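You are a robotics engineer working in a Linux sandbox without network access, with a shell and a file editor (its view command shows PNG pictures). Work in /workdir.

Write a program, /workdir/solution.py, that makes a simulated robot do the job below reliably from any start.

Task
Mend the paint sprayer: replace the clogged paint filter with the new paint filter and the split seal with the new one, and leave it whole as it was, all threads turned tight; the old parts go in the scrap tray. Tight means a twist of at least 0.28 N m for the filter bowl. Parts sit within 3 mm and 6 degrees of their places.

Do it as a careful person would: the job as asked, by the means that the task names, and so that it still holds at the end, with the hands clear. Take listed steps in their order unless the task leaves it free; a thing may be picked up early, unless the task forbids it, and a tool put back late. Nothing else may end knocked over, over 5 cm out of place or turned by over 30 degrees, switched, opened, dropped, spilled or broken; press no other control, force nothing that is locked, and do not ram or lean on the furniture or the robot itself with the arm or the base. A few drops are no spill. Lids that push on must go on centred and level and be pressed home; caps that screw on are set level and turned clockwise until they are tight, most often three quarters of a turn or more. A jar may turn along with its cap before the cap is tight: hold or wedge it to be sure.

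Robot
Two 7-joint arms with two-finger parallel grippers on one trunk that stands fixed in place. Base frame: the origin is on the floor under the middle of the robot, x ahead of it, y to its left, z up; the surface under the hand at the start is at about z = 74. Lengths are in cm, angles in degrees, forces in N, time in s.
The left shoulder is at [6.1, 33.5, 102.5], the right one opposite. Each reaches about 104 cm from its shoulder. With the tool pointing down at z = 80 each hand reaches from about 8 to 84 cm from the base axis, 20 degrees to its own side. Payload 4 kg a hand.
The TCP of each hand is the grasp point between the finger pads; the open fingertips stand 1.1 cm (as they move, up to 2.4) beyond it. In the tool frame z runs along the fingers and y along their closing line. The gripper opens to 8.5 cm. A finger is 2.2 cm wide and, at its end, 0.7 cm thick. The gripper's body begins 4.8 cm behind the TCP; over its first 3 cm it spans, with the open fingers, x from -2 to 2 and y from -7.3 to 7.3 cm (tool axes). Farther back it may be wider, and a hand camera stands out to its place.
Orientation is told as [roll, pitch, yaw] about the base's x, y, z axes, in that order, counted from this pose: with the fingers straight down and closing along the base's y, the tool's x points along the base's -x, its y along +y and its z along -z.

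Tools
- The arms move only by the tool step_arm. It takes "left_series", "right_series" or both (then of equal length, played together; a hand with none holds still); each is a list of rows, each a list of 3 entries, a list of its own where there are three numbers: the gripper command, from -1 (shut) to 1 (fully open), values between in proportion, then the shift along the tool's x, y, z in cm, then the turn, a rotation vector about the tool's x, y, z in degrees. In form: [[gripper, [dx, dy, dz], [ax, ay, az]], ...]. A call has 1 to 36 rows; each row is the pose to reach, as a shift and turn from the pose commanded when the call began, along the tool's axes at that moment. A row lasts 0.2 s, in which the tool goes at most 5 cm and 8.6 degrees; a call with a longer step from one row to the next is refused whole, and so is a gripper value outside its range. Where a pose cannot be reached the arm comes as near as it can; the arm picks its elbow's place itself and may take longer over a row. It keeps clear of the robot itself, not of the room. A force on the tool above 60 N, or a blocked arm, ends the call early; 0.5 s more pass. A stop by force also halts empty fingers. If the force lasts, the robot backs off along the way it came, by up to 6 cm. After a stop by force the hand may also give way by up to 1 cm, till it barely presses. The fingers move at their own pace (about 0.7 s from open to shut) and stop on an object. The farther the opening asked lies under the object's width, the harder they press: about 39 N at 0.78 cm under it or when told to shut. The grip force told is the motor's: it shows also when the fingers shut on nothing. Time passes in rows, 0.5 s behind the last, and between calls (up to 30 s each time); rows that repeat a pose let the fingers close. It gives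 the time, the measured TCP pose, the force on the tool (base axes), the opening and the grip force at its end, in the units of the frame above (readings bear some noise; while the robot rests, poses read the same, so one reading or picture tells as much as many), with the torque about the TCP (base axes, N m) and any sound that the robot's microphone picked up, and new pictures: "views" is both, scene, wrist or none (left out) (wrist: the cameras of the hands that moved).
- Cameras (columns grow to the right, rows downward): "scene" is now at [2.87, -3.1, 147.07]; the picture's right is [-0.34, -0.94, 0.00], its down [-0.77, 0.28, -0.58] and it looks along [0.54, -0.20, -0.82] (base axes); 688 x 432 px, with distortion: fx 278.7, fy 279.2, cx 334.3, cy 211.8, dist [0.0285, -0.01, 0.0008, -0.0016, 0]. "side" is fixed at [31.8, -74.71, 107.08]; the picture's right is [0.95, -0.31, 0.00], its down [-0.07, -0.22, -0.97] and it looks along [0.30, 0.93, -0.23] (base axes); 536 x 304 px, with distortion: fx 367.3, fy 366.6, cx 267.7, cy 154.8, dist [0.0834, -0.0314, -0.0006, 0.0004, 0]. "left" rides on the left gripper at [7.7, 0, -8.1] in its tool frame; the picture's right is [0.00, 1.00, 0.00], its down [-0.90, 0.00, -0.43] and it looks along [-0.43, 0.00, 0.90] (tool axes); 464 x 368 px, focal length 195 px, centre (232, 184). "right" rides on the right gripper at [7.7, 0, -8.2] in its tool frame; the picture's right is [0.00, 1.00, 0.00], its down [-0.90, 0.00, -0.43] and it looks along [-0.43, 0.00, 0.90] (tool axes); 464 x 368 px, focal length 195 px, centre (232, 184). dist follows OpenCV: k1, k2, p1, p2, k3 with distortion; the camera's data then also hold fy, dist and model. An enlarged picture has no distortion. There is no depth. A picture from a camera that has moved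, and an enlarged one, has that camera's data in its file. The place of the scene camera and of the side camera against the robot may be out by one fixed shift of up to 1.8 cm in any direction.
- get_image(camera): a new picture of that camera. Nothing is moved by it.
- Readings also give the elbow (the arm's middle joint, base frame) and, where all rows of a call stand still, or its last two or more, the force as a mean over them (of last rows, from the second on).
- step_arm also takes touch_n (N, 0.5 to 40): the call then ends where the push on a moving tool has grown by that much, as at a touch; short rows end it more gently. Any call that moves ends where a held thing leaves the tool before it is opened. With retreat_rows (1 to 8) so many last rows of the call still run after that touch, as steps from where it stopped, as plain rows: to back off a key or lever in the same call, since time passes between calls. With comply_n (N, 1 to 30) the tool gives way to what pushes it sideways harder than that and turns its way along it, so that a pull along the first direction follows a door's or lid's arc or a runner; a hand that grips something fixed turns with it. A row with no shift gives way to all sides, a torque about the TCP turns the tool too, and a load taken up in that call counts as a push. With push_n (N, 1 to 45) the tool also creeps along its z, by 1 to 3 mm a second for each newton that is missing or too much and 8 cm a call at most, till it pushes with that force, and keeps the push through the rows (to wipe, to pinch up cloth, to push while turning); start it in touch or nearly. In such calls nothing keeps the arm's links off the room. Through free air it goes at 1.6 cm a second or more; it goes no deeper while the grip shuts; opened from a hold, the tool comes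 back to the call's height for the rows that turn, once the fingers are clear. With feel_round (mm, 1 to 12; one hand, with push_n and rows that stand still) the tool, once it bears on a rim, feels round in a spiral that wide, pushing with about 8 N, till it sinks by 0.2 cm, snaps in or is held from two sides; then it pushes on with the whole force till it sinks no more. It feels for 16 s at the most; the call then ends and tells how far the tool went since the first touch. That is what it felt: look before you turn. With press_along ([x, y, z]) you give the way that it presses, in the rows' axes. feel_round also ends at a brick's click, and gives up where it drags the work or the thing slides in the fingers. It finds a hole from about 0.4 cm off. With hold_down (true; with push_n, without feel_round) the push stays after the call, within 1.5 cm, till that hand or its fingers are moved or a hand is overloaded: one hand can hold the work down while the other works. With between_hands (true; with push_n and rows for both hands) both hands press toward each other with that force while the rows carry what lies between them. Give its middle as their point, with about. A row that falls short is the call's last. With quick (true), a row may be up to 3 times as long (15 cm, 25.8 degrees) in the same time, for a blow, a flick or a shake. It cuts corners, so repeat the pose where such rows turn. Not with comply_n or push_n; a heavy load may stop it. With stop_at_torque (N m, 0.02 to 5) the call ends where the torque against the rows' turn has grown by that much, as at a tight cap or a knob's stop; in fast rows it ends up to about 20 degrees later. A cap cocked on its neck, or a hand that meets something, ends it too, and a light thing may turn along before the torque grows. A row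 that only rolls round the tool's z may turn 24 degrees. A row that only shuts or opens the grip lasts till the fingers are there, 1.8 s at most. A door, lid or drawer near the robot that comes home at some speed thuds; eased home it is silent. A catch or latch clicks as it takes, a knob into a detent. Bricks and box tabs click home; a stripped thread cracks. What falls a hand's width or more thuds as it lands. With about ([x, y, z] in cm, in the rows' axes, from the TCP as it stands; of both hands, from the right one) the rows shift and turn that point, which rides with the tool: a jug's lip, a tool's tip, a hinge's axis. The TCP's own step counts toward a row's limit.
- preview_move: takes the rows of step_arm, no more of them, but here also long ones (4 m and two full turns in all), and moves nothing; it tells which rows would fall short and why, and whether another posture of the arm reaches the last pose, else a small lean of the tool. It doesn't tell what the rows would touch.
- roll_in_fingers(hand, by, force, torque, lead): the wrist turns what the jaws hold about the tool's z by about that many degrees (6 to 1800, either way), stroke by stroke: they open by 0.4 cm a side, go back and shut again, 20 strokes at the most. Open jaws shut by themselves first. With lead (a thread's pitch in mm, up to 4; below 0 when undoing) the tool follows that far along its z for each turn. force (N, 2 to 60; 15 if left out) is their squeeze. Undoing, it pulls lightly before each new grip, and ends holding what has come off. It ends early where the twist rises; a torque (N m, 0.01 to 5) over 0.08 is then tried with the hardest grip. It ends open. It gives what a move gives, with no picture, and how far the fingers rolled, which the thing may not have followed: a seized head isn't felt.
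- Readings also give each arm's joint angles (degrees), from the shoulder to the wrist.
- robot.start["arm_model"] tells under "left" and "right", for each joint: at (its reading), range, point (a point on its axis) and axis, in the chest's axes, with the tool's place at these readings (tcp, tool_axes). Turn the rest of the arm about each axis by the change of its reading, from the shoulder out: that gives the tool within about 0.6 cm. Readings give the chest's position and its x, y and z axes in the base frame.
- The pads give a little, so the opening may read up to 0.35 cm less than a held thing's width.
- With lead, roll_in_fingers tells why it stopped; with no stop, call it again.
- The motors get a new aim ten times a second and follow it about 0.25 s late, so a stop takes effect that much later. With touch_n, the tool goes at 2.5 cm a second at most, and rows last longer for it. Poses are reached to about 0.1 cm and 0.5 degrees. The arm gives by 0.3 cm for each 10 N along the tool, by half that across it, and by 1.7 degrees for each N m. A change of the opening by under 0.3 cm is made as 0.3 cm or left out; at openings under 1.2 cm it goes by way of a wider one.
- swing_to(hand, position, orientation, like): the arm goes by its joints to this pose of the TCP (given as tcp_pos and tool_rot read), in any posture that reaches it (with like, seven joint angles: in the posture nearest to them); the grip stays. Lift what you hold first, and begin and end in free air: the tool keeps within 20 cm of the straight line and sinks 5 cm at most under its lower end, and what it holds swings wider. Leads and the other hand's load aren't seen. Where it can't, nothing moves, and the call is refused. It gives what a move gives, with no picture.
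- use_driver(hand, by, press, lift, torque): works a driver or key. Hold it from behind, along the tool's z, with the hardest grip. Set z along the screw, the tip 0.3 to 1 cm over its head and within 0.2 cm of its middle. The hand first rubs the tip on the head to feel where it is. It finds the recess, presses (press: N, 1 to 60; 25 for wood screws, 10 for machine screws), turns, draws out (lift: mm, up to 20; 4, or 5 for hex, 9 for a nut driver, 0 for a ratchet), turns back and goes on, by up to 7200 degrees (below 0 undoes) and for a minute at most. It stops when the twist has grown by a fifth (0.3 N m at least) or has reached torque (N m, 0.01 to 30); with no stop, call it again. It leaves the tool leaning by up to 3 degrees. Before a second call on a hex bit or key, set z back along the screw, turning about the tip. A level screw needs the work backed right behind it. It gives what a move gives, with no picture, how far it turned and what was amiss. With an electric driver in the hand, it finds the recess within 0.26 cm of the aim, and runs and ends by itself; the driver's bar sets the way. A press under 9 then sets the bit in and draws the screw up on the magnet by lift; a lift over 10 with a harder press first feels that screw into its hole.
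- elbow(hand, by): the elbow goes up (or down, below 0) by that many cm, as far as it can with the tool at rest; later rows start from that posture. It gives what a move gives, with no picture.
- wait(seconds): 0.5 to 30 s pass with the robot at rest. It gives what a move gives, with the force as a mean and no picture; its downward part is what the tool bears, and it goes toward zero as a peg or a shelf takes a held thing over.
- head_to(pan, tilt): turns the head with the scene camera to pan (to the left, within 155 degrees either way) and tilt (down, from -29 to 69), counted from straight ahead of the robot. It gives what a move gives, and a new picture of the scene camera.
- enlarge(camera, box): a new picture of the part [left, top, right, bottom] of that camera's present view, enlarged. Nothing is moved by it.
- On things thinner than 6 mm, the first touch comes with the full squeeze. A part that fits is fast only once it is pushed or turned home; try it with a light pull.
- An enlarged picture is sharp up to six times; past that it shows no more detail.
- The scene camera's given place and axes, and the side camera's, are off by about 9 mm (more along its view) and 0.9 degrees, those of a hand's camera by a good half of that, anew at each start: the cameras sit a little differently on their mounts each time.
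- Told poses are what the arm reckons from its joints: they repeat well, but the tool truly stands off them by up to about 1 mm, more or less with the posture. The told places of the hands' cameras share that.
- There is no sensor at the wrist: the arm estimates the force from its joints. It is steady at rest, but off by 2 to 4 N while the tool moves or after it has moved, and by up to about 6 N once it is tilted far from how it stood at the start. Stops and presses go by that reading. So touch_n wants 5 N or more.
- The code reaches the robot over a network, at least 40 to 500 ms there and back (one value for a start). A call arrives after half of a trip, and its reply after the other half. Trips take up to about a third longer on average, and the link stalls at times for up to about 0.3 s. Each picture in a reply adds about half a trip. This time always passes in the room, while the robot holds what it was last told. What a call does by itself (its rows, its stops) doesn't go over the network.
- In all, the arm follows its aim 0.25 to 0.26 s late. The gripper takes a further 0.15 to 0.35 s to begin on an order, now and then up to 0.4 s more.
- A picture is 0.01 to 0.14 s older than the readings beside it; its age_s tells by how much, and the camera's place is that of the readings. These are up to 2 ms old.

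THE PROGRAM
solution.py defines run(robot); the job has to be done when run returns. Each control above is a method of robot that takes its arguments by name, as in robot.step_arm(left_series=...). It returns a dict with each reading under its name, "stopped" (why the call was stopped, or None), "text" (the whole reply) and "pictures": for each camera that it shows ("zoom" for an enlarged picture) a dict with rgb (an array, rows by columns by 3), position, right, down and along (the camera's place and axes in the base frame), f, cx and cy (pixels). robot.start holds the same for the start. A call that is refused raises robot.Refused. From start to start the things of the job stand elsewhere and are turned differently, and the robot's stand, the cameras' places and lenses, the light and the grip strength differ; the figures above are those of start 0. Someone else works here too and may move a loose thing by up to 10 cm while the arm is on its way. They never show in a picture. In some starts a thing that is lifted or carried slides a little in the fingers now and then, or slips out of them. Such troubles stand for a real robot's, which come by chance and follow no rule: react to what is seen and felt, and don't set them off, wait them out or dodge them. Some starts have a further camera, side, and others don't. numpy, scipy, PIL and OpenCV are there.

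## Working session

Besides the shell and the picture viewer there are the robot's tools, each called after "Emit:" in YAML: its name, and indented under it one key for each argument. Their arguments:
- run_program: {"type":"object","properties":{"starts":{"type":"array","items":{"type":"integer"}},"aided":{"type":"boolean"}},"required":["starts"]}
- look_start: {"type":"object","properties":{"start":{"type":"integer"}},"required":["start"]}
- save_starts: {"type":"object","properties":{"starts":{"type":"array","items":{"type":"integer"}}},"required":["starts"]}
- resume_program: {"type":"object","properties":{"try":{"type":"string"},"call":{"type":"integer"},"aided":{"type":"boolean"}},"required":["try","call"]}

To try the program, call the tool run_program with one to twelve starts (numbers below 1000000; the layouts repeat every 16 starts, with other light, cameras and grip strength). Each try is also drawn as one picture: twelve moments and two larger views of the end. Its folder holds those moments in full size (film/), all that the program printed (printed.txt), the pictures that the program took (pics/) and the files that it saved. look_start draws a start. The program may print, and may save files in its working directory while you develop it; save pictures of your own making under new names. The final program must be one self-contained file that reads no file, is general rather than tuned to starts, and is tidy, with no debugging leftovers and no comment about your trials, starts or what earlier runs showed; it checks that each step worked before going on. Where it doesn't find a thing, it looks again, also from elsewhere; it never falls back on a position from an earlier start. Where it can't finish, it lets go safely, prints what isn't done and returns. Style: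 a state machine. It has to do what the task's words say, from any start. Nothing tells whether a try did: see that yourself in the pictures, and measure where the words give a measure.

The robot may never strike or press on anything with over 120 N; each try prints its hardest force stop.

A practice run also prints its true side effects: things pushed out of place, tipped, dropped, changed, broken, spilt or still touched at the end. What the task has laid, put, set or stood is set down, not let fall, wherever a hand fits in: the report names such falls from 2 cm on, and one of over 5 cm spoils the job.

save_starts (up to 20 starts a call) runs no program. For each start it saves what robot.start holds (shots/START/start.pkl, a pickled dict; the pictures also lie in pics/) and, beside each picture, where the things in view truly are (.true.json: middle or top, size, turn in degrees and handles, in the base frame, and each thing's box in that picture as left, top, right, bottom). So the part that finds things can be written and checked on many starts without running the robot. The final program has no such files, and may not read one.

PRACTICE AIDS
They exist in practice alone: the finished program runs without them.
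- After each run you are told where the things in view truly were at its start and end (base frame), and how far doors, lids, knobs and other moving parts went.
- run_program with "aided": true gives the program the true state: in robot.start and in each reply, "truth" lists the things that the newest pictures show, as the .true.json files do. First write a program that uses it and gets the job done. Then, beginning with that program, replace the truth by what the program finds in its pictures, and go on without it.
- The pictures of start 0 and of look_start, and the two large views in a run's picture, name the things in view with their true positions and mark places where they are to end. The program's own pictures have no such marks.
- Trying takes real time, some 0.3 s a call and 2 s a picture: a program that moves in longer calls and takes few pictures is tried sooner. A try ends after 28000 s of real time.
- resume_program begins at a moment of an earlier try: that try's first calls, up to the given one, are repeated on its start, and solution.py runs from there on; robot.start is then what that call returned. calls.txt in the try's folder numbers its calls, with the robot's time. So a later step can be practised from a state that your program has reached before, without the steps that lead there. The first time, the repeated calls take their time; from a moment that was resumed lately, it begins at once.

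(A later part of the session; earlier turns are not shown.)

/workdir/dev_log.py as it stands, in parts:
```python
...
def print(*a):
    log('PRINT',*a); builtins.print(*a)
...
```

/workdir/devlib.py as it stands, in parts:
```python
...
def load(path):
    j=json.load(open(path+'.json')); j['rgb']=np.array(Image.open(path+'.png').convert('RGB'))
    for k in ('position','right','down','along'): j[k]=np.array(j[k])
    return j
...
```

Emit:
run_program:
  starts: [208,209,210,211,212,213,214,215,216,217,218,219]

```text
start 208: the program ran to its end; ended at 693 s after 211 calls; force stops 0; side effects: none; picture: runs/044_start208/film.png
truly, at the start (base frame, cm): new seal middle [66.5, -7.5, 76.6], turned 180.0 degrees; new paint filter middle [60.7, -2.3, 77.6], turned 95.0 degrees; filter bowl middle [59.0, 5.0, 84.6], turned -90.0 degrees; scrap tray top [50.8, -17.5, 74.4], turned -93.0 degrees; scrap tray middle [50.8, -17.5, 75.5], turned -93.0 degrees; countertop sample middle [55.0, 39.5, 74.9], turned 3.0 degrees; tub of joint compound middle [52.0, -57.0, 93.5], turned -76.0 degrees
truly, at the end (base frame, cm): new seal middle [59.0, 5.0, 81.0], turned -149.0 degrees; new paint filter middle [59.0, 5.0, 84.4], turned 117.0 degrees; filter bowl middle [59.0, 5.0, 84.6], turned -40.0 degrees; clogged paint filter middle [52.5, -19.2, 75.6], turned -2.0 degrees; split seal middle [47.9, -17.3, 74.6], turned -45.0 degrees; scrap tray top [50.8, -17.5, 74.4], turned -93.0 degrees; tub of joint compound middle [52.0, -57.0, 93.5], turned -76.0 degrees; cup of water middle [51.0, -77.0, 93.5], turned -86.0 degrees; countertop sample middle [55.0, 39.5, 74.9], turned 3.0 degrees; brown mailer right front ear middle [49.8, 57.7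, 74.1], turned to -0.0 degrees (shut 90.0, open 0.0); compound mixer paddle middle [75.7, -62.0, 126.9], turned to -0.0 degrees (shut 0.0, open 360.0); brown mailer right inner wall middle [59.0, 49.8, 74.1], turned to 0.0 degrees (shut 90.0, open 0.0); brown mailer right wall top middle [59.0, 53.3, 74.1], turned to 0.0 degrees (shut 90.0, open 0.0); brown mailer right outer wall middle [59.0, 56.9, 74.1], turned to 0.0 degrees (shut 90.0, open 0.0); brown mailer front wall middle [49.7, 70.0, 74.1], turned to 0.0 degrees (shut 90.0, open 0.0)
truly, parts that move: compound mixer paddle turns from 0 (shut) to 360 (open) degrees: -0 at the start, -0 to -0 on the way, -0 at the end; brown mailer right front ear turns from 90 (shut) to 0 (open) degrees: -0 at the start, -0 to -0 on the way, -0 at the end; brown mailer right inner wall turns from 90 (shut) to 0 (open) degrees: 0 at the start, 0 to 0 on the way, 0 at the end; brown mailer right wall top turns from 90 (shut) to 0 (open) degrees: 0 at the start, 0 to 0 on the way, 0 at the end; brown mailer right outer wall turns from 90 (shut) to 0 (open) degrees: 0 at the start, 0 to 0 on the way, 0 at the end; brown mailer front wall turns from 90 (shut) to 0 (open) degrees: 0 at the start, 0 to 0 on the way, 0 at the end
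The sprayer is mended.

start 209: the program ran to its end; ended at 741 s after 288 calls; force stops 0; side effects: none; picture: runs/044_start209/film.png
truly, at the start (base frame, cm): new seal middle [66.5, -7.5, 76.6], turned 180.0 degrees; new paint filter middle [65.7, 1.5, 77.6], turned -12.0 degrees; filter bowl middle [59.0, 5.0, 84.6], turned -90.0 degrees; scrap tray top [51.6, -6.8, 74.4], turned -175.0 degrees; scrap tray middle [51.6, -6.8, 75.5], turned -175.0 degrees; countertop sample middle [55.0, 39.5, 74.9], turned 3.0 degrees
truly, at the end (base frame, cm): new seal middle [59.0, 5.0, 81.0], turned -180.0 degrees; new paint filter middle [59.0, 5.0, 84.4], turned 19.0 degrees; filter bowl middle [76.6, 2.5, 79.4], turned 154.0 degrees; clogged paint filter middle [49.9, -8.7, 75.6], turned -174.0 degrees; split seal middle [54.6, -6.5, 74.6], turned 165.0 degrees; scrap tray top [51.6, -6.8, 74.4], turned -175.0 degrees; tub of joint compound middle [52.0, -57.0, 93.5], turned -76.0 degrees; cup of water middle [51.0, -77.0, 93.5], turned -86.0 degrees; countertop sample middle [55.4, 39.5, 74.9], turned -1.0 degrees; brown mailer right front ear middle [49.8, 57.7, 74.1], turned to -0.0 degrees (shut 90.0, open 0.0); compound mixer paddle middle [75.7, -62.0, 126.9], turned to -0.0 degrees (shut 0.0, open 360.0); brown mailer right inner wall middle [59.0, 49.8, 74.1], turned to 0.0 degrees (shut 90.0, open 0.0); brown mailer right wall top middle [59.0, 53.3, 74.1], turned to 0.0 degrees (shut 90.0, open 0.0); brown mailer right outer wall middle [59.0, 56.9, 74.1], turned to 0.0 degrees (shut 90.0, open 0.0); brown mailer front wall middle [49.7, 70.0, 74.1], turned to 0.0 degrees (shut 90.0, open 0.0)
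truly, parts that move: compound mixer paddle turns from 0 (shut) to 360 (open) degrees: -0 at the start, -0 to -0 on the way, -0 at the end; brown mailer right front ear turns from 90 (shut) to 0 (open) degrees: -0 at the start, -0 to -0 on the way, -0 at the end; brown mailer right inner wall turns from 90 (shut) to 0 (open) degrees: 0 at the start, 0 to 0 on the way, 0 at the end; brown mailer right wall top turns from 90 (shut) to 0 (open) degrees: 0 at the start, 0 to 0 on the way, 0 at the end; brown mailer right outer wall turns from 90 (shut) to 0 (open) degrees: 0 at the start, 0 to 0 on the way, 0 at the end; brown mailer front wall turns from 90 (shut) to 0 (open) degrees: 0 at the start, 0 to 0 on the way, 0 at the end; brown mailer right back ear turns from 90 (shut) to 0 (open) degrees: 0 at the start, 0 to 0 on the way, 0 at the end; brown mailer right lid wing turns from 90 (shut) to 0 (open) degrees: 0 at the start, 0 to 0 on the way, 0 at the end
put_on_bowl: the left hand was stopped: stopped in row 8 (left hand): the held thing left the tool; the commanded pose is now the measured one
put_on_bowl: no hand fits round the bowl
put_on_bowl: no hand fits round the bowl
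put_on_bowl: no hand fits round the bowl
put_on_bowl: no hand fits round the bowl
Not done: the bowl is not on; the bowl is not tight.

start 210: the program ran to its end; ended at 688 s after 216 calls; force stops 0; side effects: none; picture: runs/044_start210/film.png
truly, at the start (base frame, cm): new seal middle [66.5, -2.5, 76.6], turned 180.0 degrees; new paint filter middle [75.7, -11.0, 77.6], turned -57.0 degrees; filter bowl middle [59.0, 10.0, 84.6], turned -90.0 degrees; scrap tray top [71.1, 11.4, 74.4], turned 90.0 degrees; tub of joint compound middle [52.0, -52.0, 93.5], turned -76.0 degrees
truly, at the end (base frame, cm): new seal middle [59.0, 9.9, 81.0], turned -177.0 degrees; new paint filter middle [59.0, 9.9, 84.4], turned -37.0 degrees; filter bowl middle [59.0, 10.0, 84.6], turned -169.0 degrees; clogged paint filter middle [69.7, 13.1, 75.6], turned -179.0 degrees; split seal middle [73.9, 10.4, 74.6], turned -30.0 degrees; scrap tray top [71.1, 11.4, 74.4], turned 90.0 degrees; tub of joint compound middle [52.0, -52.0, 93.5], turned -76.0 degrees; cup of water middle [51.0, -72.0, 93.5], turned -86.0 degrees; countertop sample middle [55.0, 44.5, 74.9], turned 3.0 degrees; compound mixer paddle middle [75.7, -57.0, 126.9], turned to -0.0 degrees (shut 0.0, open 360.0); brown mailer right front ear middle [49.8, 62.7, 74.1], turned to -0.0 degrees (shut 90.0, open 0.0); brown mailer right inner wall middle [59.0, 54.8, 74.1], turned to 0.0 degrees (shut 90.0, open 0.0); brown mailer right wall top middle [59.0, 58.3, 74.1], turned to 0.0 degrees (shut 90.0, open 0.0); brown mailer right outer wall middle [59.0, 61.9, 74.1], turned to 0.0 degrees (shut 90.0, open 0.0)
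truly, parts that move: brown mailer right front ear turns from 90 (shut) to 0 (open) degrees: -0 at the start, -0 to -0 on the way, -0 at the end; brown mailer right inner wall turns from 90 (shut) to 0 (open) degrees: 0 at the start, 0 to 0 on the way, 0 at the end; brown mailer right wall top turns from 90 (shut) to 0 (open) degrees: 0 at the start, 0 to 0 on the way, 0 at the end; brown mailer right outer wall turns from 90 (shut) to 0 (open) degrees: 0 at the start, 0 to 0 on the way, 0 at the end; compound mixer paddle turns from 0 (shut) to 360 (open) degrees: -0 at the start, -0 to -0 on the way, -0 at the end; brown mailer right back ear turns from 90 (shut) to 0 (open) degrees: 0 at the start, 0 to 0 on the way, 0 at the end; brown mailer right lid wing turns from 90 (shut) to 0 (open) degrees: 0 at the start, 0 to 0 on the way, 0 at the end
The sprayer is mended.

start 211: the program ran to its end; ended at 679 s after 212 calls; force stops 0; side effects: none; picture: runs/044_start211/film.png
truly, at the start (base frame, cm): new seal middle [66.5, -12.5, 76.6], turned 180.0 degrees; new paint filter middle [75.6, -0.6, 77.6], turned 28.0 degrees; filter bowl middle [59.0, 0.0, 84.6], turned -90.0 degrees; scrap tray top [61.3, -25.3, 74.4], turned -122.0 degrees; scrap tray middle [61.3, -25.3, 75.5], turned -122.0 degrees; tub of joint compound middle [52.0, -62.0, 93.5], turned -76.0 degrees
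truly, at the end (base frame, cm): new seal middle [58.9, -0.1, 81.0], turned 165.0 degrees; new paint filter middle [59.0, 0.0, 84.4], turned 20.0 degrees; filter bowl middle [59.0, 0.0, 84.6], turned -114.0 degrees; clogged paint filter middle [63.5, -25.0, 75.6], turned 59.0 degrees; split seal middle [59.6, -28.0, 74.6], turned -75.0 degrees; scrap tray top [61.3, -25.3, 74.4], turned -122.0 degrees; tub of joint compound middle [52.0, -62.0, 93.5], turned -76.0 degrees; brown mailer right front ear middle [49.8, 52.7, 74.1], turned to -0.0 degrees (shut 90.0, open 0.0); countertop sample middle [55.0, 34.5, 74.9], turned 3.0 degrees; brown mailer right inner wall middle [59.0, 44.8, 74.1], turned to 0.0 degrees (shut 90.0, open 0.0); brown mailer right wall top middle [59.0, 48.3, 74.1], turned to 0.0 degrees (shut 90.0, open 0.0); brown mailer right outer wall middle [59.0, 51.9, 74.1], turned to 0.0 degrees (shut 90.0, open 0.0); cup of water middle [51.0, -82.0, 93.5], turned -86.0 degrees; brown mailer front wall middle [49.7, 65.0, 74.1], turned to 0.0 degrees (shut 90.0, open 0.0); compound mixer paddle middle [75.7, -67.0, 126.9], turned to -0.0 degrees (shut 0.0, open 360.0); brown mailer middle [59.0, 65.0, 74.1], turned -90.0 degrees
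truly, parts that move: compound mixer paddle turns from 0 (shut) to 360 (open) degrees: -0 at the start, -0 to -0 on the way, -0 at the end; brown mailer right front ear turns from 90 (shut) to 0 (open) degrees: -0 at the start, -0 to -0 on the way, -0 at the end; brown mailer right inner wall turns from 90 (shut) to 0 (open) degrees: 0 at the start, 0 to 0 on the way, 0 at the end; brown mailer right wall top turns from 90 (shut) to 0 (open) degrees: 0 at the start, 0 to 0 on the way, 0 at the end; brown mailer right outer wall turns from 90 (shut) to 0 (open) degrees: 0 at the start, 0 to 0 on the way, 0 at the end; brown mailer front wall turns from 90 (shut) to 0 (open) degrees: 0 at the start, 0 to 0 on the way, 0 at the end
The sprayer is mended.

start 212: the program ran to its end; ended at 760 s after 231 calls; force stops 0; side effects: none; picture: runs/044_start212/film.png
truly, at the start (base frame, cm): new seal middle [66.5, -7.5, 76.6], turned 180.0 degrees; new paint filter middle [72.0, 1.2, 75.2], turned 1.0 degrees; filter bowl middle [59.0, 5.0, 84.6], turned -90.0 degrees; scrap tray top [52.1, -17.2, 74.4], turned -82.0 degrees
truly, at the end (base frame, cm): new seal middle [59.0, 5.0, 81.0], turned -146.0 degrees; new paint filter middle [59.0, 4.9, 84.4], turned 154.0 degrees; filter bowl middle [59.0, 5.0, 84.6], turned 30.0 degrees; clogged paint filter middle [53.1, -18.8, 75.6], turned -172.0 degrees; split seal middle [49.2, -17.6, 74.6], turned 135.0 degrees; scrap tray top [52.1, -17.2, 74.4], turned -82.0 degrees; tub of joint compound middle [52.0, -57.0, 93.5], turned -76.0 degrees; cup of water middle [51.0, -77.0, 93.5], turned -86.0 degrees; countertop sample middle [55.0, 39.5, 74.9], turned 3.0 degrees; brown mailer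 right front ear middle [49.8, 57.7, 74.1], turned to -0.0 degrees (shut 90.0, open 0.0); compound mixer paddle middle [75.7, -62.0, 126.9], turned to -0.0 degrees (shut 0.0, open 360.0); brown mailer right inner wall middle [59.0, 49.8, 74.1], turned to 0.0 degrees (shut 90.0, open 0.0); brown mailer right wall top middle [59.0, 53.3, 74.1], turned to 0.0 degrees (shut 90.0, open 0.0); brown mailer right outer wall middle [59.0, 56.9, 74.1], turned to 0.0 degrees (shut 90.0, open 0.0); brown mailer front wall middle [49.7, 70.0, 74.1], turned to 0.0 degrees (shut 90.0, open 0.0)
truly, parts that move: compound mixer paddle turns from 0 (shut) to 360 (open) degrees: -0 at the start, -0 to -0 on the way, -0 at the end; brown mailer right front ear turns from 90 (shut) to 0 (open) degrees: -0 at the start, -0 to -0 on the way, -0 at the end; brown mailer right inner wall turns from 90 (shut) to 0 (open) degrees: 0 at the start, 0 to 0 on the way, 0 at the end; brown mailer right wall top turns from 90 (shut) to 0 (open) degrees: 0 at the start, 0 to 0 on the way, 0 at the end; brown mailer right outer wall turns from 90 (shut) to 0 (open) degrees: 0 at the start, 0 to 0 on the way, 0 at the end; brown mailer front wall turns from 90 (shut) to 0 (open) degrees: 0 at the start, 0 to 0 on the way, 0 at the end; brown mailer right back ear turns from 90 (shut) to 0 (open) degrees: 0 at the start, 0 to 0 on the way, 0 at the end; brown mailer right lid wing turns from 90 (shut) to 0 (open) degrees: 0 at the start, 0 to 0 on the way, 0 at the end
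fit_filter: no hand fits round the new filter
The sprayer is mended.

start 213: the program ran to its end; ended at 654 s after 221 calls; force stops 0; side effects: none; picture: runs/044_start213/film.png
truly, at the start (base frame, cm): new seal middle [66.5, -12.5, 76.6], turned 180.0 degrees; new paint filter middle [51.5, 1.6, 77.6], turned -99.0 degrees; filter bowl middle [59.0, 0.0, 84.6], turned -90.0 degrees; scrap tray top [53.1, -11.7, 74.4], turned -98.0 degrees; scrap tray middle [53.1, -11.7, 75.5], turned -98.0 degrees
truly, at the end (base frame, cm): new seal middle [59.0, 0.0, 81.0], turned -165.0 degrees; new paint filter middle [59.0, 0.0, 84.4], turned -114.0 degrees; filter bowl middle [59.0, 0.0, 84.6], turned -73.0 degrees; clogged paint filter middle [54.5, -12.8, 75.6], turned 82.0 degrees; split seal middle [53.4, -8.9, 74.6], turned -90.0 degrees; scrap tray top [53.2, -11.7, 74.4], turned -98.0 degrees; tub of joint compound middle [52.0, -62.0, 93.5], turned -76.0 degrees; brown mailer right front ear middle [49.8, 52.7, 74.1], turned to -0.0 degrees (shut 90.0, open 0.0); countertop sample middle [55.0, 34.5, 74.9], turned 3.0 degrees; brown mailer right inner wall middle [59.0, 44.8, 74.1], turned to 0.0 degrees (shut 90.0, open 0.0); brown mailer right wall top middle [59.0, 48.3, 74.1], turned to 0.0 degrees (shut 90.0, open 0.0); brown mailer right outer wall middle [59.0, 51.9, 74.1], turned to 0.0 degrees (shut 90.0, open 0.0); cup of water middle [51.0, -82.0, 93.5], turned -86.0 degrees; brown mailer front wall middle [49.7, 65.0, 74.1], turned to 0.0 degrees (shut 90.0, open 0.0); compound mixer paddle middle [75.7, -67.0, 126.9], turned to -0.0 degrees (shut 0.0, open 360.0); brown mailer middle [59.0, 65.0, 74.1], turned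 -90.0 degrees
truly, parts that move: brown mailer right front ear turns from 90 (shut) to 0 (open) degrees: -0 at the start, -0 to -0 on the way, -0 at the end; brown mailer right inner wall turns from 90 (shut) to 0 (open) degrees: 0 at the start, 0 to 0 on the way, 0 at the end; brown mailer right wall top turns from 90 (shut) to 0 (open) degrees: 0 at the start, 0 to 0 on the way, 0 at the end; brown mailer right outer wall turns from 90 (shut) to 0 (open) degrees: 0 at the start, 0 to 0 on the way, 0 at the end; brown mailer front wall turns from 90 (shut) to 0 (open) degrees: 0 at the start, 0 to 0 on the way, 0 at the end; compound mixer paddle turns from 0 (shut) to 360 (open) degrees: -0 at the start, -0 to -0 on the way, -0 at the end; brown mailer right back ear turns from 90 (shut) to 0 (open) degrees: 0 at the start, 0 to 0 on the way, 0 at the end; brown mailer right lid wing turns from 90 (shut) to 0 (open) degrees: 0 at the start, 0 to 0 on the way, 0 at the end
The sprayer is mended.

start 214: the program ran to its end; ended at 762 s after 235 calls; force stops 0; side effects: none; picture: runs/044_start214/film.png
truly, at the start (base frame, cm): new seal middle [66.5, -7.5, 76.6], turned -180.0 degrees; new paint filter middle [80.3, -13.0, 77.6], turned -85.0 degrees; filter bowl middle [59.0, 5.0, 84.6], turned -90.0 degrees; scrap tray top [52.3, -9.9, 74.4], turned -84.0 degrees; scrap tray middle [52.3, -9.9, 75.5], turned -84.0 degrees; tub of joint compound middle [52.0, -57.0, 93.5], turned -76.0 degrees
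truly, at the end (base frame, cm): new seal middle [59.0, 5.0, 81.0], turned -160.0 degrees; new paint filter middle [59.0, 5.0, 84.4], turned -70.0 degrees; filter bowl middle [59.0, 5.0, 84.6], turned -145.0 degrees; clogged paint filter middle [51.2, -11.8, 75.6], turned 4.0 degrees; split seal middle [55.3, -9.7, 74.6], turned -150.0 degrees; scrap tray top [52.3, -9.9, 74.4], turned -84.0 degrees; tub of joint compound middle [52.0, -57.0, 93.5], turned -76.0 degrees; cup of water middle [51.0, -77.0, 93.5], turned -86.0 degrees; countertop sample middle [55.0, 39.5, 74.9], turned 3.0 degrees; brown mailer right front ear middle [49.7, 57.8, 74.1], turned to -0.0 degrees (shut 90.0, open 0.0); brown mailer right inner wall middle [59.0, 49.8, 74.1], turned to 0.0 degrees (shut 90.0, open 0.0); brown mailer right wall top middle [59.0, 53.3, 74.1], turned to 0.0 degrees (shut 90.0, open 0.0); brown mailer right outer wall middle [59.0, 56.9, 74.1], turned to 0.0 degrees (shut 90.0, open 0.0); brown mailer front wall middle [49.6, 70.0, 74.1], turned to 0.0 degrees (shut 90.0, open 0.0)
truly, parts that move: brown mailer right front ear turns from 90 (shut) to 0 (open) degrees: -0 at the start, -0 to -0 on the way, -0 at the end; brown mailer right inner wall turns from 90 (shut) to 0 (open) degrees: 0 at the start, 0 to 0 on the way, 0 at the end; brown mailer right wall top turns from 90 (shut) to 0 (open) degrees: 0 at the start, 0 to 0 on the way, 0 at the end; brown mailer right outer wall turns from 90 (shut) to 0 (open) degrees: 0 at the start, 0 to 0 on the way, 0 at the end; brown mailer front wall turns from 90 (shut) to 0 (open) degrees: 0 at the start, 0 to 0 on the way, 0 at the end; brown mailer right back ear turns from 90 (shut) to 0 (open) degrees: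 0 at the start, 0 to 0 on the way, 0 at the end; brown mailer right lid wing turns from 90 (shut) to 0 (open) degrees: 0 at the start, 0 to 0 on the way, 0 at the end; brown mailer back wall turns from 90 (shut) to 0 (open) degrees: -0 at the start, -0 to -0 on the way, -0 at the end
The sprayer is mended.

start 215: the program ran to its end; ended at 804 s after 281 calls; force stops 0; side effects: sprayer old filter on the floor; picture: runs/044_start215/film.png
truly, at the start (base frame, cm): new seal middle [66.5, 12.5, 76.6], turned 180.0 degrees; new paint filter middle [56.6, 32.3, 78.4], turned -32.0 degrees; filter bowl middle [59.0, 25.0, 84.6], turned -90.0 degrees; scrap tray top [53.7, 9.0, 74.4], turned -122.0 degrees; tub of joint compound middle [52.0, -37.0, 93.5], turned -76.0 degrees; scrap tray middle [53.7, 9.0, 75.5], turned -122.0 degrees
truly, at the end (base frame, cm): new seal middle [59.0, 25.0, 81.0], turned -177.0 degrees; new paint filter middle [59.0, 25.0, 84.4], turned -59.0 degrees; filter bowl middle [59.0, 25.0, 84.6], turned 144.0 degrees; clogged paint filter middle [-13.6, 56.7, 1.2], turned -114.0 degrees; split seal middle [55.3, 11.4, 74.6], turned -114.0 degrees; scrap tray top [53.7, 9.0, 74.4], turned -122.0 degrees; tub of joint compound middle [52.0, -37.0, 93.5], turned -76.0 degrees; cup of water middle [51.0, -57.0, 93.5], turned -86.0 degrees; compound mixer paddle middle [75.7, -42.0, 126.9], turned to -0.0 degrees (shut 0.0, open 360.0); countertop sample middle [55.0, 59.5, 74.9], turned 3.0 degrees
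truly, parts that move: compound mixer paddle turns from 0 (shut) to 360 (open) degrees: -0 at the start, -0 to -0 on the way, -0 at the end; brown mailer right inner wall turns from 90 (shut) to 0 (open) degrees: 0 at the start, 0 to 0 on the way, 0 at the end; brown mailer right wall top turns from 90 (shut) to 0 (open) degrees: 0 at the start, 0 to 0 on the way, 0 at the end; brown mailer right front ear turns from 90 (shut) to 0 (open) degrees: -0 at the start, -0 to -0 on the way, -0 at the end; brown mailer right outer wall turns from 90 (shut) to 0 (open) degrees: 0 at the start, 0 to 0 on the way, 0 at the end; brown mailer right back ear turns from 90 (shut) to 0 (open) degrees: 0 at the start, 0 to 0 on the way, 0 at the end
take_off_bowl: the left hand was stopped: stopped in row 4 (left hand): the held thing left the tool; the commanded pose is now the measured one
take_off_bowl: the left hand was stopped: stopped in row 8 (left hand): the held thing left the tool; the commanded pose is now the measured one
scrap_filter: the old filter is not where it was
The old filter does not show anywhere.
Not done: the clogged filter is not in the tray.

start 216: the program ran to its end; ended at 673 s after 219 calls; force stops 0; side effects: none; picture: runs/044_start216/film.png
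truly, at the start (base frame, cm): new seal middle [66.5, -7.5, 76.6], turned 180.0 degrees; new paint filter middle [75.9, -10.2, 78.8], turned -151.0 degrees; filter bowl middle [59.0, 5.0, 84.6], turned -90.0 degrees; scrap tray top [53.9, -11.3, 74.4], turned -109.0 degrees; scrap tray middle [53.9, -11.3, 75.5], turned -109.0 degrees; countertop sample middle [55.0, 39.5, 74.9], turned 3.0 degrees
truly, at the end (base frame, cm): new seal middle [59.0, 4.9, 81.0], turned -178.0 degrees; new paint filter middle [59.0, 5.0, 84.4], turned -137.0 degrees; filter bowl middle [59.0, 5.0, 84.6], turned -55.0 degrees; clogged paint filter middle [55.8, -10.6, 75.6], turned -109.0 degrees; split seal middle [52.7, -14.2, 74.6], turned -165.0 degrees; scrap tray top [53.9, -11.3, 74.4], turned -109.0 degrees; tub of joint compound middle [52.0, -57.0, 93.5], turned -76.0 degrees; cup of water middle [51.0, -77.0, 93.5], turned -86.0 degrees; countertop sample middle [55.0, 39.5, 74.9], turned 3.0 degrees; brown mailer right front ear middle [49.8, 57.7, 74.1], turned to -0.0 degrees (shut 90.0, open 0.0); brown mailer right inner wall middle [59.0, 49.8, 74.1], turned to 0.0 degrees (shut 90.0, open 0.0); brown mailer right wall top middle [59.0, 53.3, 74.1], turned to 0.0 degrees (shut 90.0, open 0.0); brown mailer right outer wall middle [59.0, 56.9, 74.1], turned to 0.0 degrees (shut 90.0, open 0.0); brown mailer front wall middle [49.7, 70.0, 74.1], turned to 0.0 degrees (shut 90.0, open 0.0)
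truly, parts that move: brown mailer right front ear turns from 90 (shut) to 0 (open) degrees: -0 at the start, -0 to -0 on the way, -0 at the end; brown mailer right inner wall turns from 90 (shut) to 0 (open) degrees: 0 at the start, 0 to 0 on the way, 0 at the end; brown mailer right wall top turns from 90 (shut) to 0 (open) degrees: 0 at the start, 0 to 0 on the way, 0 at the end; brown mailer right outer wall turns from 90 (shut) to 0 (open) degrees: 0 at the start, 0 to 0 on the way, 0 at the end; brown mailer front wall turns from 90 (shut) to 0 (open) degrees: 0 at the start, 0 to 0 on the way, 0 at the end
The sprayer is mended.

start 217: the program ran to its end; ended at 545 s after 225 calls; force stops 0; side effects: none; picture: runs/044_start217/film.png
truly, at the start (base frame, cm): new seal middle [66.5, -7.5, 76.6], turned 180.0 degrees; new paint filter middle [77.9, -10.7, 77.6], turned 134.0 degrees; filter bowl middle [59.0, 5.0, 84.6], turned -90.0 degrees; scrap tray top [50.5, -16.2, 74.4], turned -90.0 degrees; scrap tray middle [50.5, -16.2, 75.5], turned -90.0 degrees; tub of joint compound middle [52.0, -57.0, 93.5], turned -76.0 degrees
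truly, at the end (base frame, cm): new seal middle [59.0, 4.9, 81.0], turned 180.0 degrees; new paint filter middle [69.5, -5.8, 76.4], turned -171.0 degrees; filter bowl middle [69.3, 4.9, 79.4], turned -57.0 degrees; clogged paint filter middle [51.4, -17.7, 75.6], turned 0.0 degrees; split seal middle [47.5, -16.1, 74.6], turned -90.0 degrees; scrap tray top [50.5, -16.2, 74.4], turned -90.0 degrees; tub of joint compound middle [52.0, -57.0, 93.5], turned -76.0 degrees; cup of water middle [51.0, -77.0, 93.5], turned -86.0 degrees; countertop sample middle [55.0, 39.5, 74.9], turned 3.0 degrees; brown mailer right front ear middle [49.8, 57.7, 74.1], turned to -0.0 degrees (shut 90.0, open 0.0); compound mixer paddle middle [75.7, -62.0, 126.9], turned to -0.0 degrees (shut 0.0, open 360.0); brown mailer right inner wall middle [59.0, 49.8, 74.1], turned to 0.0 degrees (shut 90.0, open 0.0); brown mailer right wall top middle [59.0, 53.3, 74.1], turned to 0.0 degrees (shut 90.0, open 0.0); brown mailer right outer wall middle [59.0, 56.9, 74.1], turned to 0.0 degrees (shut 90.0, open 0.0); brown mailer front wall middle [49.7, 70.0, 74.1], turned to 0.0 degrees (shut 90.0, open 0.0)
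truly, parts that move: compound mixer paddle turns from 0 (shut) to 360 (open) degrees: -0 at the start, -0 to -0 on the way, -0 at the end; brown mailer right front ear turns from 90 (shut) to 0 (open) degrees: -0 at the start, -0 to -0 on the way, -0 at the end; brown mailer right inner wall turns from 90 (shut) to 0 (open) degrees: 0 at the start, 0 to 0 on the way, 0 at the end; brown mailer right wall top turns from 90 (shut) to 0 (open) degrees: 0 at the start, 0 to 0 on the way, 0 at the end; brown mailer right outer wall turns from 90 (shut) to 0 (open) degrees: 0 at the start, 0 to 0 on the way, 0 at the end; brown mailer front wall turns from 90 (shut) to 0 (open) degrees: 0 at the start, 0 to 0 on the way, 0 at the end
fit_filter: the right hand was stopped: stopped in row 11 (right hand): the held thing left the tool; the commanded pose is now the measured one
fit_filter: no hand fits round the new filter
fit_filter: no hand fits round the new filter
fit_filter: no hand fits round the new filter
fit_filter: no hand fits round the new filter
Not done: the new filter is not fitted; the bowl is not on; the bowl is not tight.

start 218: the program ran to its end; ended at 625 s after 194 calls; force stops 0; side effects: none; picture: runs/044_start218/film.png
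truly, at the start (base frame, cm): new seal middle [66.5, -7.5, 76.6], turned 180.0 degrees; new paint filter middle [75.4, 2.0, 77.6], turned 89.0 degrees; filter bowl middle [59.0, 5.0, 84.6], turned -90.0 degrees; scrap tray top [51.6, -17.0, 74.4], turned -93.0 degrees; scrap tray middle [51.6, -17.0, 75.5], turned -93.0 degrees; tub of joint compound middle [52.0, -57.0, 93.5], turned -76.0 degrees
truly, at the end (base frame, cm): new seal middle [59.0, 5.0, 81.0], turned 165.0 degrees; new paint filter middle [59.0, 4.9, 84.4], turned 103.0 degrees; filter bowl middle [59.0, 5.0, 84.6], turned -103.0 degrees; clogged paint filter middle [53.1, -18.7, 75.6], turned -4.0 degrees; split seal middle [48.5, -16.9, 74.6], turned -59.0 degrees; scrap tray top [51.6, -17.0, 74.4], turned -93.0 degrees; tub of joint compound middle [52.0, -57.0, 93.5], turned -76.0 degrees; cup of water middle [51.0, -77.0, 93.5], turned -86.0 degrees; countertop sample middle [55.0, 39.5, 74.9], turned 3.0 degrees; brown mailer right front ear middle [49.8, 57.7, 74.1], turned to -0.0 degrees (shut 90.0, open 0.0); brown mailer right inner wall middle [59.0, 49.8, 74.1], turned to 0.0 degrees (shut 90.0, open 0.0); brown mailer right wall top middle [59.0, 53.3, 74.1], turned to 0.0 degrees (shut 90.0, open 0.0); brown mailer right outer wall middle [59.0, 56.9, 74.1], turned to 0.0 degrees (shut 90.0, open 0.0); brown mailer front wall middle [49.7, 70.0, 74.1], turned to 0.0 degrees (shut 90.0, open 0.0)
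truly, parts that move: brown mailer right front ear turns from 90 (shut) to 0 (open) degrees: -0 at the start, -0 to -0 on the way, -0 at the end; brown mailer right inner wall turns from 90 (shut) to 0 (open) degrees: 0 at the start, 0 to 0 on the way, 0 at the end; brown mailer right wall top turns from 90 (shut) to 0 (open) degrees: 0 at the start, 0 to 0 on the way, 0 at the end; brown mailer right outer wall turns from 90 (shut) to 0 (open) degrees: 0 at the start, 0 to 0 on the way, 0 at the end; brown mailer front wall turns from 90 (shut) to 0 (open) degrees: 0 at the start, 0 to 0 on the way, 0 at the end
The sprayer is mended.

start 219: the program ran to its end; ended at 721 s after 227 calls; force stops 0; side effects: none; picture: runs/044_start219/film.png
truly, at the start (base frame, cm): new seal middle [66.5, -2.5, 76.6], turned 180.0 degrees; new paint filter middle [70.9, 2.5, 77.6], turned -135.0 degrees; filter bowl middle [59.0, 10.0, 84.6], turned -90.0 degrees; scrap tray top [54.3, -2.3, 74.4], turned -112.0 degrees
truly, at the end (base frame, cm): new seal middle [59.0, 9.9, 81.0], turned -151.0 degrees; new paint filter middle [59.0, 9.9, 84.4], turned -120.0 degrees; filter bowl middle [59.0, 10.0, 84.6], turned -166.0 degrees; clogged paint filter middle [56.2, -1.6, 75.6], turned -113.0 degrees; split seal middle [53.0, -5.2, 74.6], turned -60.0 degrees; scrap tray top [54.3, -2.3, 74.4], turned -112.0 degrees; tub of joint compound middle [52.0, -52.0, 93.5], turned -76.0 degrees; cup of water middle [51.0, -72.0, 93.5], turned -86.0 degrees; compound mixer paddle middle [75.7, -57.0, 126.9], turned to -0.0 degrees (shut 0.0, open 360.0); countertop sample middle [55.0, 44.5, 74.9], turned 3.0 degrees; brown mailer right front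 ear middle [49.8, 62.7, 74.1], turned to -0.0 degrees (shut 90.0, open 0.0); brown mailer right inner wall middle [59.0, 54.8, 74.1], turned to 0.0 degrees (shut 90.0, open 0.0); brown mailer right wall top middle [59.0, 58.3, 74.1], turned to 0.0 degrees (shut 90.0, open 0.0); brown mailer right outer wall middle [59.0, 61.9, 74.1], turned to 0.0 degrees (shut 90.0, open 0.0)
truly, parts that move: compound mixer paddle turns from 0 (shut) to 360 (open) degrees: -0 at the start, -0 to -0 on the way, -0 at the end; brown mailer right front ear turns from 90 (shut) to 0 (open) degrees: -0 at the start, -0 to -0 on the way, -0 at the end; brown mailer right inner wall turns from 90 (shut) to 0 (open) degrees: 0 at the start, 0 to 0 on the way, 0 at the end; brown mailer right wall top turns from 90 (shut) to 0 (open) degrees: 0 at the start, 0 to 0 on the way, 0 at the end; brown mailer right outer wall turns from 90 (shut) to 0 (open) degrees: 0 at the start, 0 to 0 on the way, 0 at the end
The sprayer is mended.
```

View /workdir/runs/044_start209/film.png

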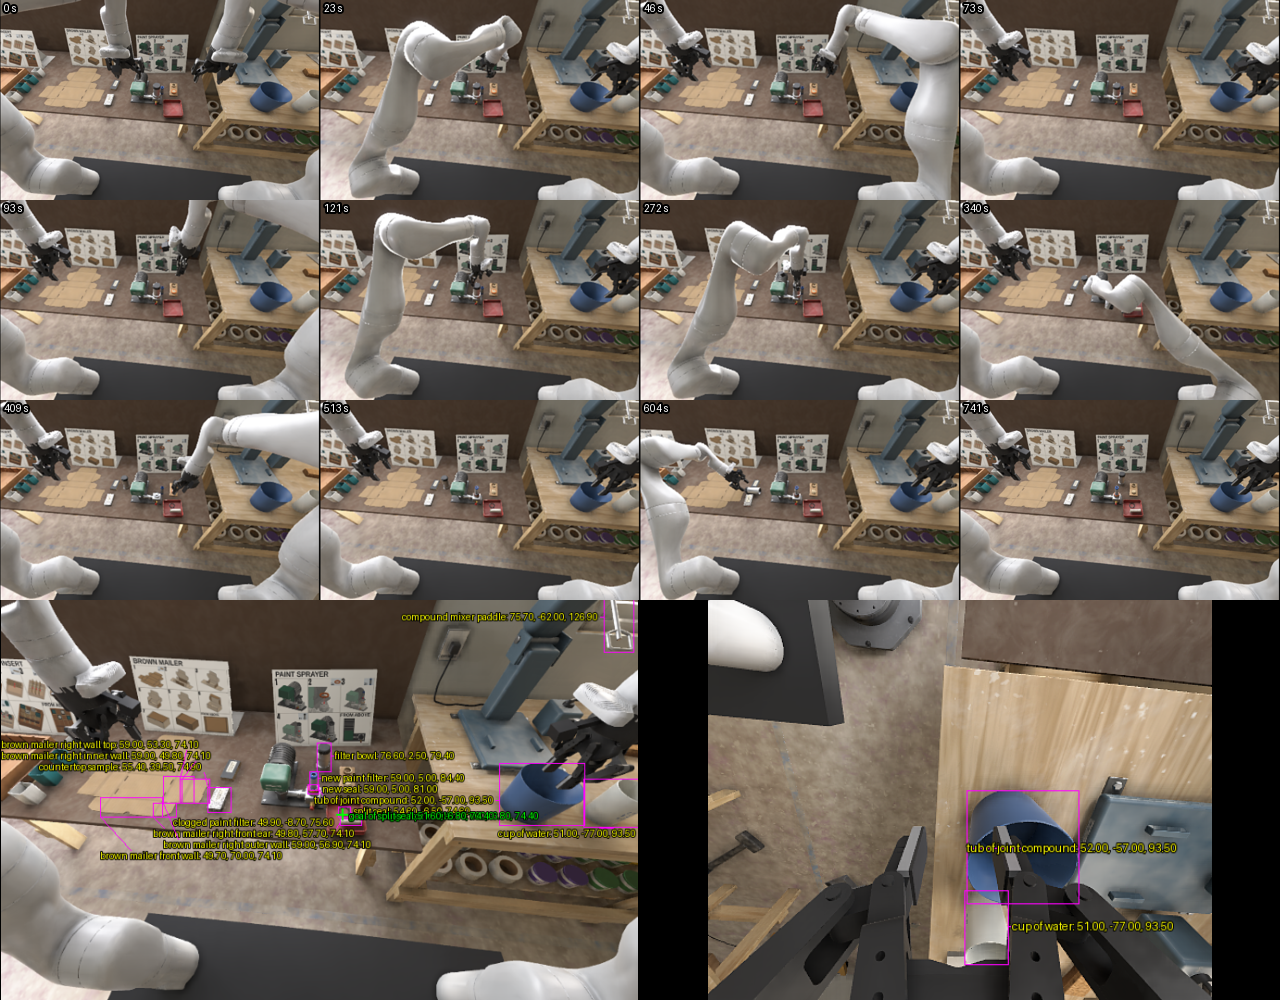

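```bash
cd /workdir && for s in 209 215 217; do echo == $s; ls runs/044_start$s; awk '{print $1":"$2":"substr($4,1,4)}' runs/044_start$s/calls.txt | tr '\n' ' ' | cut -c1-100; ls runs/044_start$s/pics | wc -l; ls runs/044_start$s/film; done; ls runs/044_start215/pics | head -30; cat runs/044_start215/pics/030_*.json
```

```text
== 209
calls.txt
film
film.png
pics
printed.txt
solution.py
1:0.9:step 2:2.1:step 3:6.2:step 4:10.0:step 5:11.4:head 6:12.1:enla 7:16.3:step 8:16.7:enla 9:19.2:
146
00_0s.png
01_23s.png
02_46s.png
03_73s.png
04_93s.png
05_121s.png
06_272s.png
07_340s.png
08_409s.png
09_513s.png
10_604s.png
11_741s.png
== 215
calls.txt
film
film.png
pics
printed.txt
solution.py
1:0.8:step 2:1.7:step 3:5.5:step 4:9.2:step 5:10.3:head 6:10.6:enla 7:14.4:step 8:14.5:enla 9:16.1:s
166
00_0s.png
01_16s.png
02_48s.png
03_69s.png
04_88s.png
05_243s.png
06_291s.png
07_367s.png
08_431s.png
09_515s.png
10_642s.png
11_804s.png
== 217
calls.txt
film
film.png
pics
printed.txt
solution.py
1:1.3:step 2:2.0:step 3:5.7:step 4:9.2:step 5:10.3:head 6:10.4:enla 7:14.2:step 8:14.2:enla 9:16.3:s
136
00_0s.png
01_16s.png
02_34s.png
03_51s.png
04_72s.png
05_90s.png
06_250s.png
07_297s.png
08_348s.png
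09_412s.png
10_486s.png
11_545s.png
000_left.json
000_left.png
000_right.json
000_right.png
000_scene.json
000_scene.png
000_side.json
000_side.png
001_right.json
001_right.png
002_left.json
002_left.png
006_scene.json
006_scene.png
007_zoom.json
007_zoom.png
009_zoom.json
009_zoom.png
012_zoom.json
012_zoom.png
014_zoom.json
014_zoom.png
017_zoom.json
017_zoom.png
019_zoom.json
019_zoom.png
021_zoom.json
021_zoom.png
027_zoom.json
027_zoom.pngcat: 'runs/044_start215/pics/030_*.json': No such file or directory
```

```bash
cd /workdir && cat > sheet.py <<'E'
import sys,glob,cv2,numpy as np,os,json
d=sys.argv[1]; a,b=int(sys.argv[2]),int(sys.argv[3]); cols=int(sys.argv[4]) if len(sys.argv)>4 else 5; w=int(sys.argv[5]) if len(sys.argv)>5 else 260
ims=[]
for f in sorted(glob.glob(f'runs/{d}/pics/*.png')):
    n=int(os.path.basename(f)[:3])
    if a<=n<=b:
        im=cv2.resize(cv2.imread(f),(w,int(w*.79)),interpolation=cv2.INTER_AREA); j=json.load(open(f[:-4]+'.json'))
        cv2.putText(im,f"{n} {np.round(j['position']).astype(int).tolist()}",(3,13),0,.42,(0,255,255),1); ims.append(im)
while len(ims)%cols: ims.append(np.zeros_like(ims[0]))
cv2.imwrite('/tmp/m.png',np.vstack([np.hstack(ims[i:i+cols]) for i in range(0,len(ims),cols)]))
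E
awk '$1>=60 && $1<=160 {printf "%s:%s:%s ",$1,$2,substr($4,1,2)}' runs/044_start215/calls.txt; python sheet.py 044_start215 55 140 5
```

```text
60:244.5:st 61:247.2:st 62:249.1:st 63:250.4:st 64:251.4:st 65:253.1:st 66:259.0:st 67:262.8:st 68:263.9:st 69:267.1:st 70:267.2:en 71:269.6:st 72:269.7:en 73:274.5:st 74:274.6:en 75:281.1:st 76:281.3:en 77:285.6:st 78:285.8:en 79:290.7:st 80:290.8:ge 81:293.1:st 82:296.6:st 83:296.8:en 84:298.0:st 85:299.1:st 86:301.8:st 87:302.8:st 88:303.9:st 89:305.1:st 90:307.4:st 91:310.1:st 92:311.9:st 93:313.8:st 94:316.2:st 95:317.3:st 96:319.1:st 97:322.8:st 98:323.9:st 99:327.1:st 100:327.2:en 101:330.4:st 102:330.6:en 103:334.6:st 104:334.7:en 105:340.2:st 106:340.4:en 107:344.6:st 108:344.7:en 109:348.1:st 110:351.0:st 111:351.1:en 112:352.4:st 113:353.4:st 114:356.7:st 115:359.9:st 116:360.1:en 117:362.4:st 118:362.6:en 119:367.0:st 120:367.2:en 121:372.0:st 122:372.2:en 123:375.3:st 124:375.4:en 125:379.8:st 126:379.9:ge 127:386.1:st 128:386.3:en 129:390.7:st 130:390.8:en 131:395.3:st 132:395.4:ge 133:400.1:st 134:400.2:en 135:405.2:st 136:405.4:en 137:409.2:st 138:409.4:ge 139:415.3:st 140:415.5:en 141:418.2:st 142:418.3:en 143:421.6:st 144:421.7:ge 145:426.1:st 146:426.2:en 147:431.2:st 148:431.3:en 149:434.3:st 150:434.5:ge 151:439.6:st 152:439.8:en 153:446.6:st 154:446.8:en 155:453.6:st 156:453.8:ge 157:460.3:st 158:460.5:ge 159:467.4:st 160:467.6:en 
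```

View /tmp/m.png

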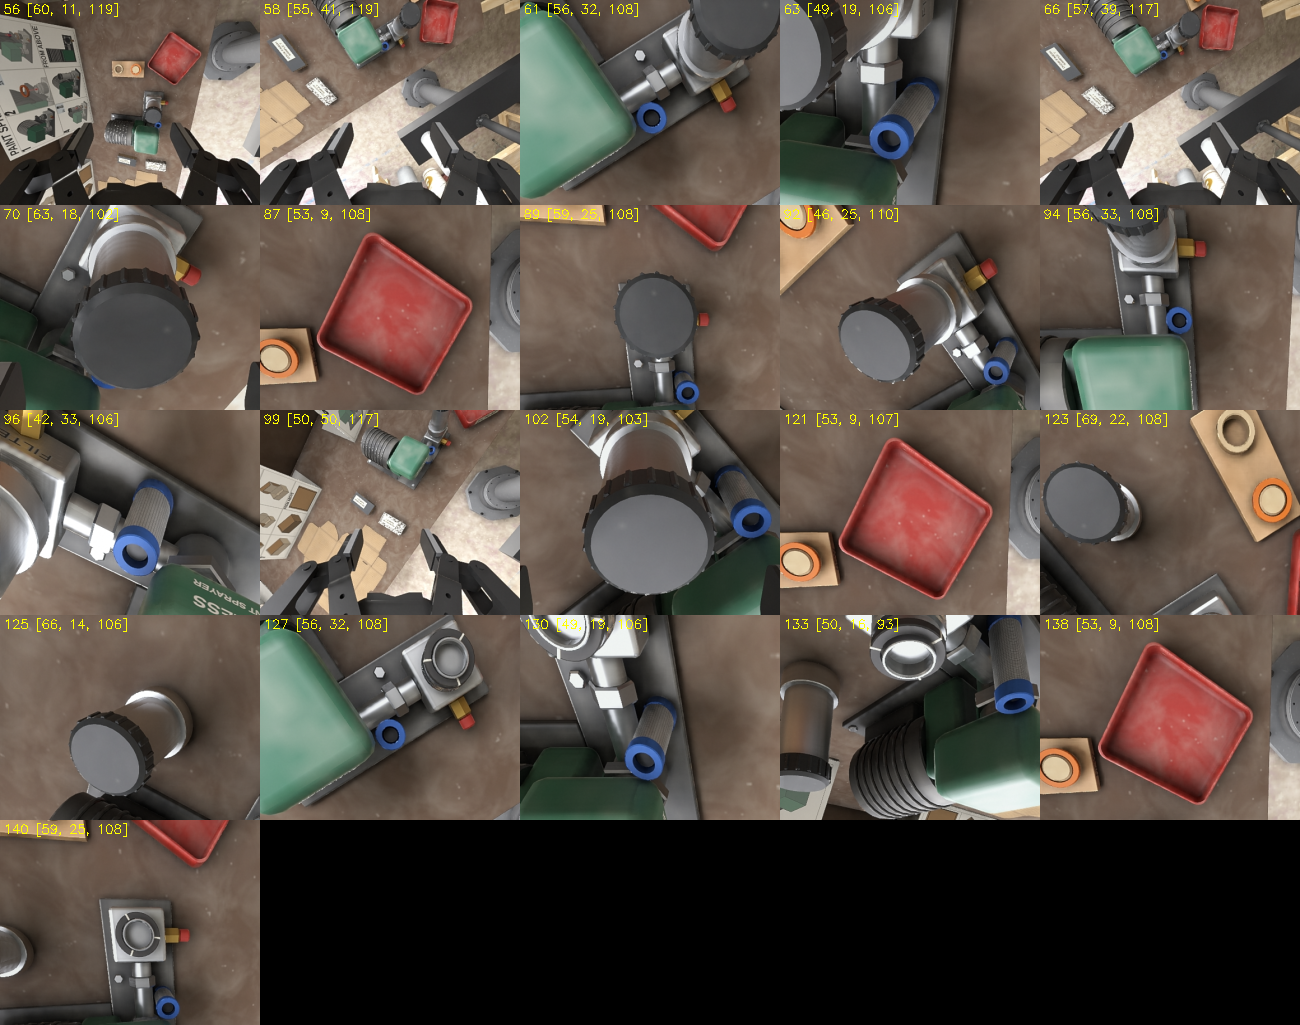

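```bash
cd /workdir && cp solution.py final_044.py && cat > solution.py <<'E'
def run(robot):
    s=robot.start
    print(s['time'],s['left_tcp_pos'],s['left_opening'],s['right_tcp_pos'],s['right_opening'],s.get('stopped'))
    for cam in ('scene','left'):
        r=robot.get_image(camera=cam)
        print([(t['name'],t.get('centre'),t.get('tilt')) for t in r.get('truth',[]) if any(k in t['name'] for k in ('filter','seal'))])
    print(s['text'][:1500])
E
```

```text
(no output)
```

Emit:
resume_program:
  try: "044_start215"
  call: 92
  aided: true

```text
start 215: the program ran to its end; ended at 312 s after 2 calls; force stops 0; side effects: sprayer bowl is still touched; picture: runs/045_start215/film.png
truly, at the start (base frame, cm): new seal middle [66.5, 12.5, 76.6], turned 180.0 degrees; new paint filter middle [56.6, 32.3, 78.4], turned -32.0 degrees; filter bowl middle [59.0, 25.0, 84.6], turned -90.0 degrees; scrap tray top [53.7, 9.0, 74.4], turned -122.0 degrees; tub of joint compound middle [52.0, -37.0, 93.5], turned -76.0 degrees; scrap tray middle [53.7, 9.0, 75.5], turned -122.0 degrees
truly, at the end (base frame, cm): new seal middle [66.5, 12.5, 76.6], turned 180.0 degrees; new paint filter middle [56.6, 32.3, 78.4], turned -32.0 degrees; filter bowl middle [59.0, 25.0, 88.1], turned -54.0 degrees; split seal middle [59.1, 24.9, 81.0], turned -88.0 degrees; scrap tray top [53.7, 9.0, 74.4], turned -122.0 degrees; tub of joint compound middle [52.0, -37.0, 93.5], turned -76.0 degrees; cup of water middle [51.0, -57.0, 93.5], turned -86.0 degrees; scrap tray middle [53.7, 9.0, 75.5], turned -122.0 degrees; compound mixer paddle middle [75.7, -42.0, 126.9], turned to -0.0 degrees (shut 0.0, open 360.0); countertop sample middle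 [55.0, 59.5, 74.9], turned 3.0 degrees; door sample middle [70.0, 59.5, 74.9], turned -4.0 degrees; leaflet middle [99.4, 19.3, 87.3], turned -84.0 degrees
truly, parts that move: compound mixer paddle turns from 0 (shut) to 360 (open) degrees: -0 at the start, -0 to -0 on the way, -0 at the end; brown mailer right inner wall turns from 90 (shut) to 0 (open) degrees: 0 at the start, 0 to 0 on the way, 0 at the end; brown mailer right wall top turns from 90 (shut) to 0 (open) degrees: 0 at the start, 0 to 0 on the way, 0 at the end; brown mailer right front ear turns from 90 (shut) to 0 (open) degrees: -0 at the start, -0 to -0 on the way, -0 at the end; brown mailer right outer wall turns from 90 (shut) to 0 (open) degrees: 0 at the start, 0 to 0 on the way, 0 at the end; brown mailer right back ear turns from 90 (shut) to 0 (open) degrees: 0 at the start, 0 to 0 on the way, 0 at the end
311.9 [59.04, 24.94, 92.94] 4.87 [42.86, -45.88, 111.12] 8.5 None
[('new seal', [66.5, 12.5, 76.6], 0), ('new paint filter', [56.6, 32.3, 78.4], 0), ('filter bowl', [59.1, 25.0, 88.1], 0), ('split seal', [59.1, 24.9, 81.0], 0)]
[('new seal', [66.5, 12.5, 76.6], 0), ('new paint filter', [56.6, 32.3, 78.4], 0), ('filter bowl', [59.0, 25.0, 88.1], 0), ('split seal', [59.1, 24.9, 81.0], 0)]
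time: 311.9
left_tcp_pos: [59.04, 24.94, 92.94]
left_tool_rot: [0.2, -0.1, 47.5]
left_contact_force: [0.4, 0.4, -2.3]
left_wrist_torque: [-0.07, -0.05, -0.04]
left_opening: 4.87
left_grasp_force: 27.9
left_joint angles: [5.2, 36.6, -6.0, 77.0, 4.1, 66.8, 120.9]
left_elbow: [31.01, 31.3, 136.29]
right_tcp_pos: [42.86, -45.88, 111.12]
right_tool_rot: [0.1, 0.0, -85.1]
right_contact_force: [1.1, 0.9, -0.6]
right_wrist_torque: [-0.11, -0.05, 0.02]
right_opening: 8.5
right_grasp_force: 0.0
right_joint angles: [-1.9, 10.4, 22.0, 83.5, -4.0, 86.8, 118.7]
right_elbow: [13.81, -33.81, 143.8]
left joints allow a turn about the tool's z of: [90.0, -340.0]
chest position: [0.0, -0.01, 102.49]
chest axes: [[1.0, 0.0, 0.0], [0.0, 1.0, 0.0], [0.0, 0.0, 1.0]]
head pan, tilt: [25.0, 54.8]
```

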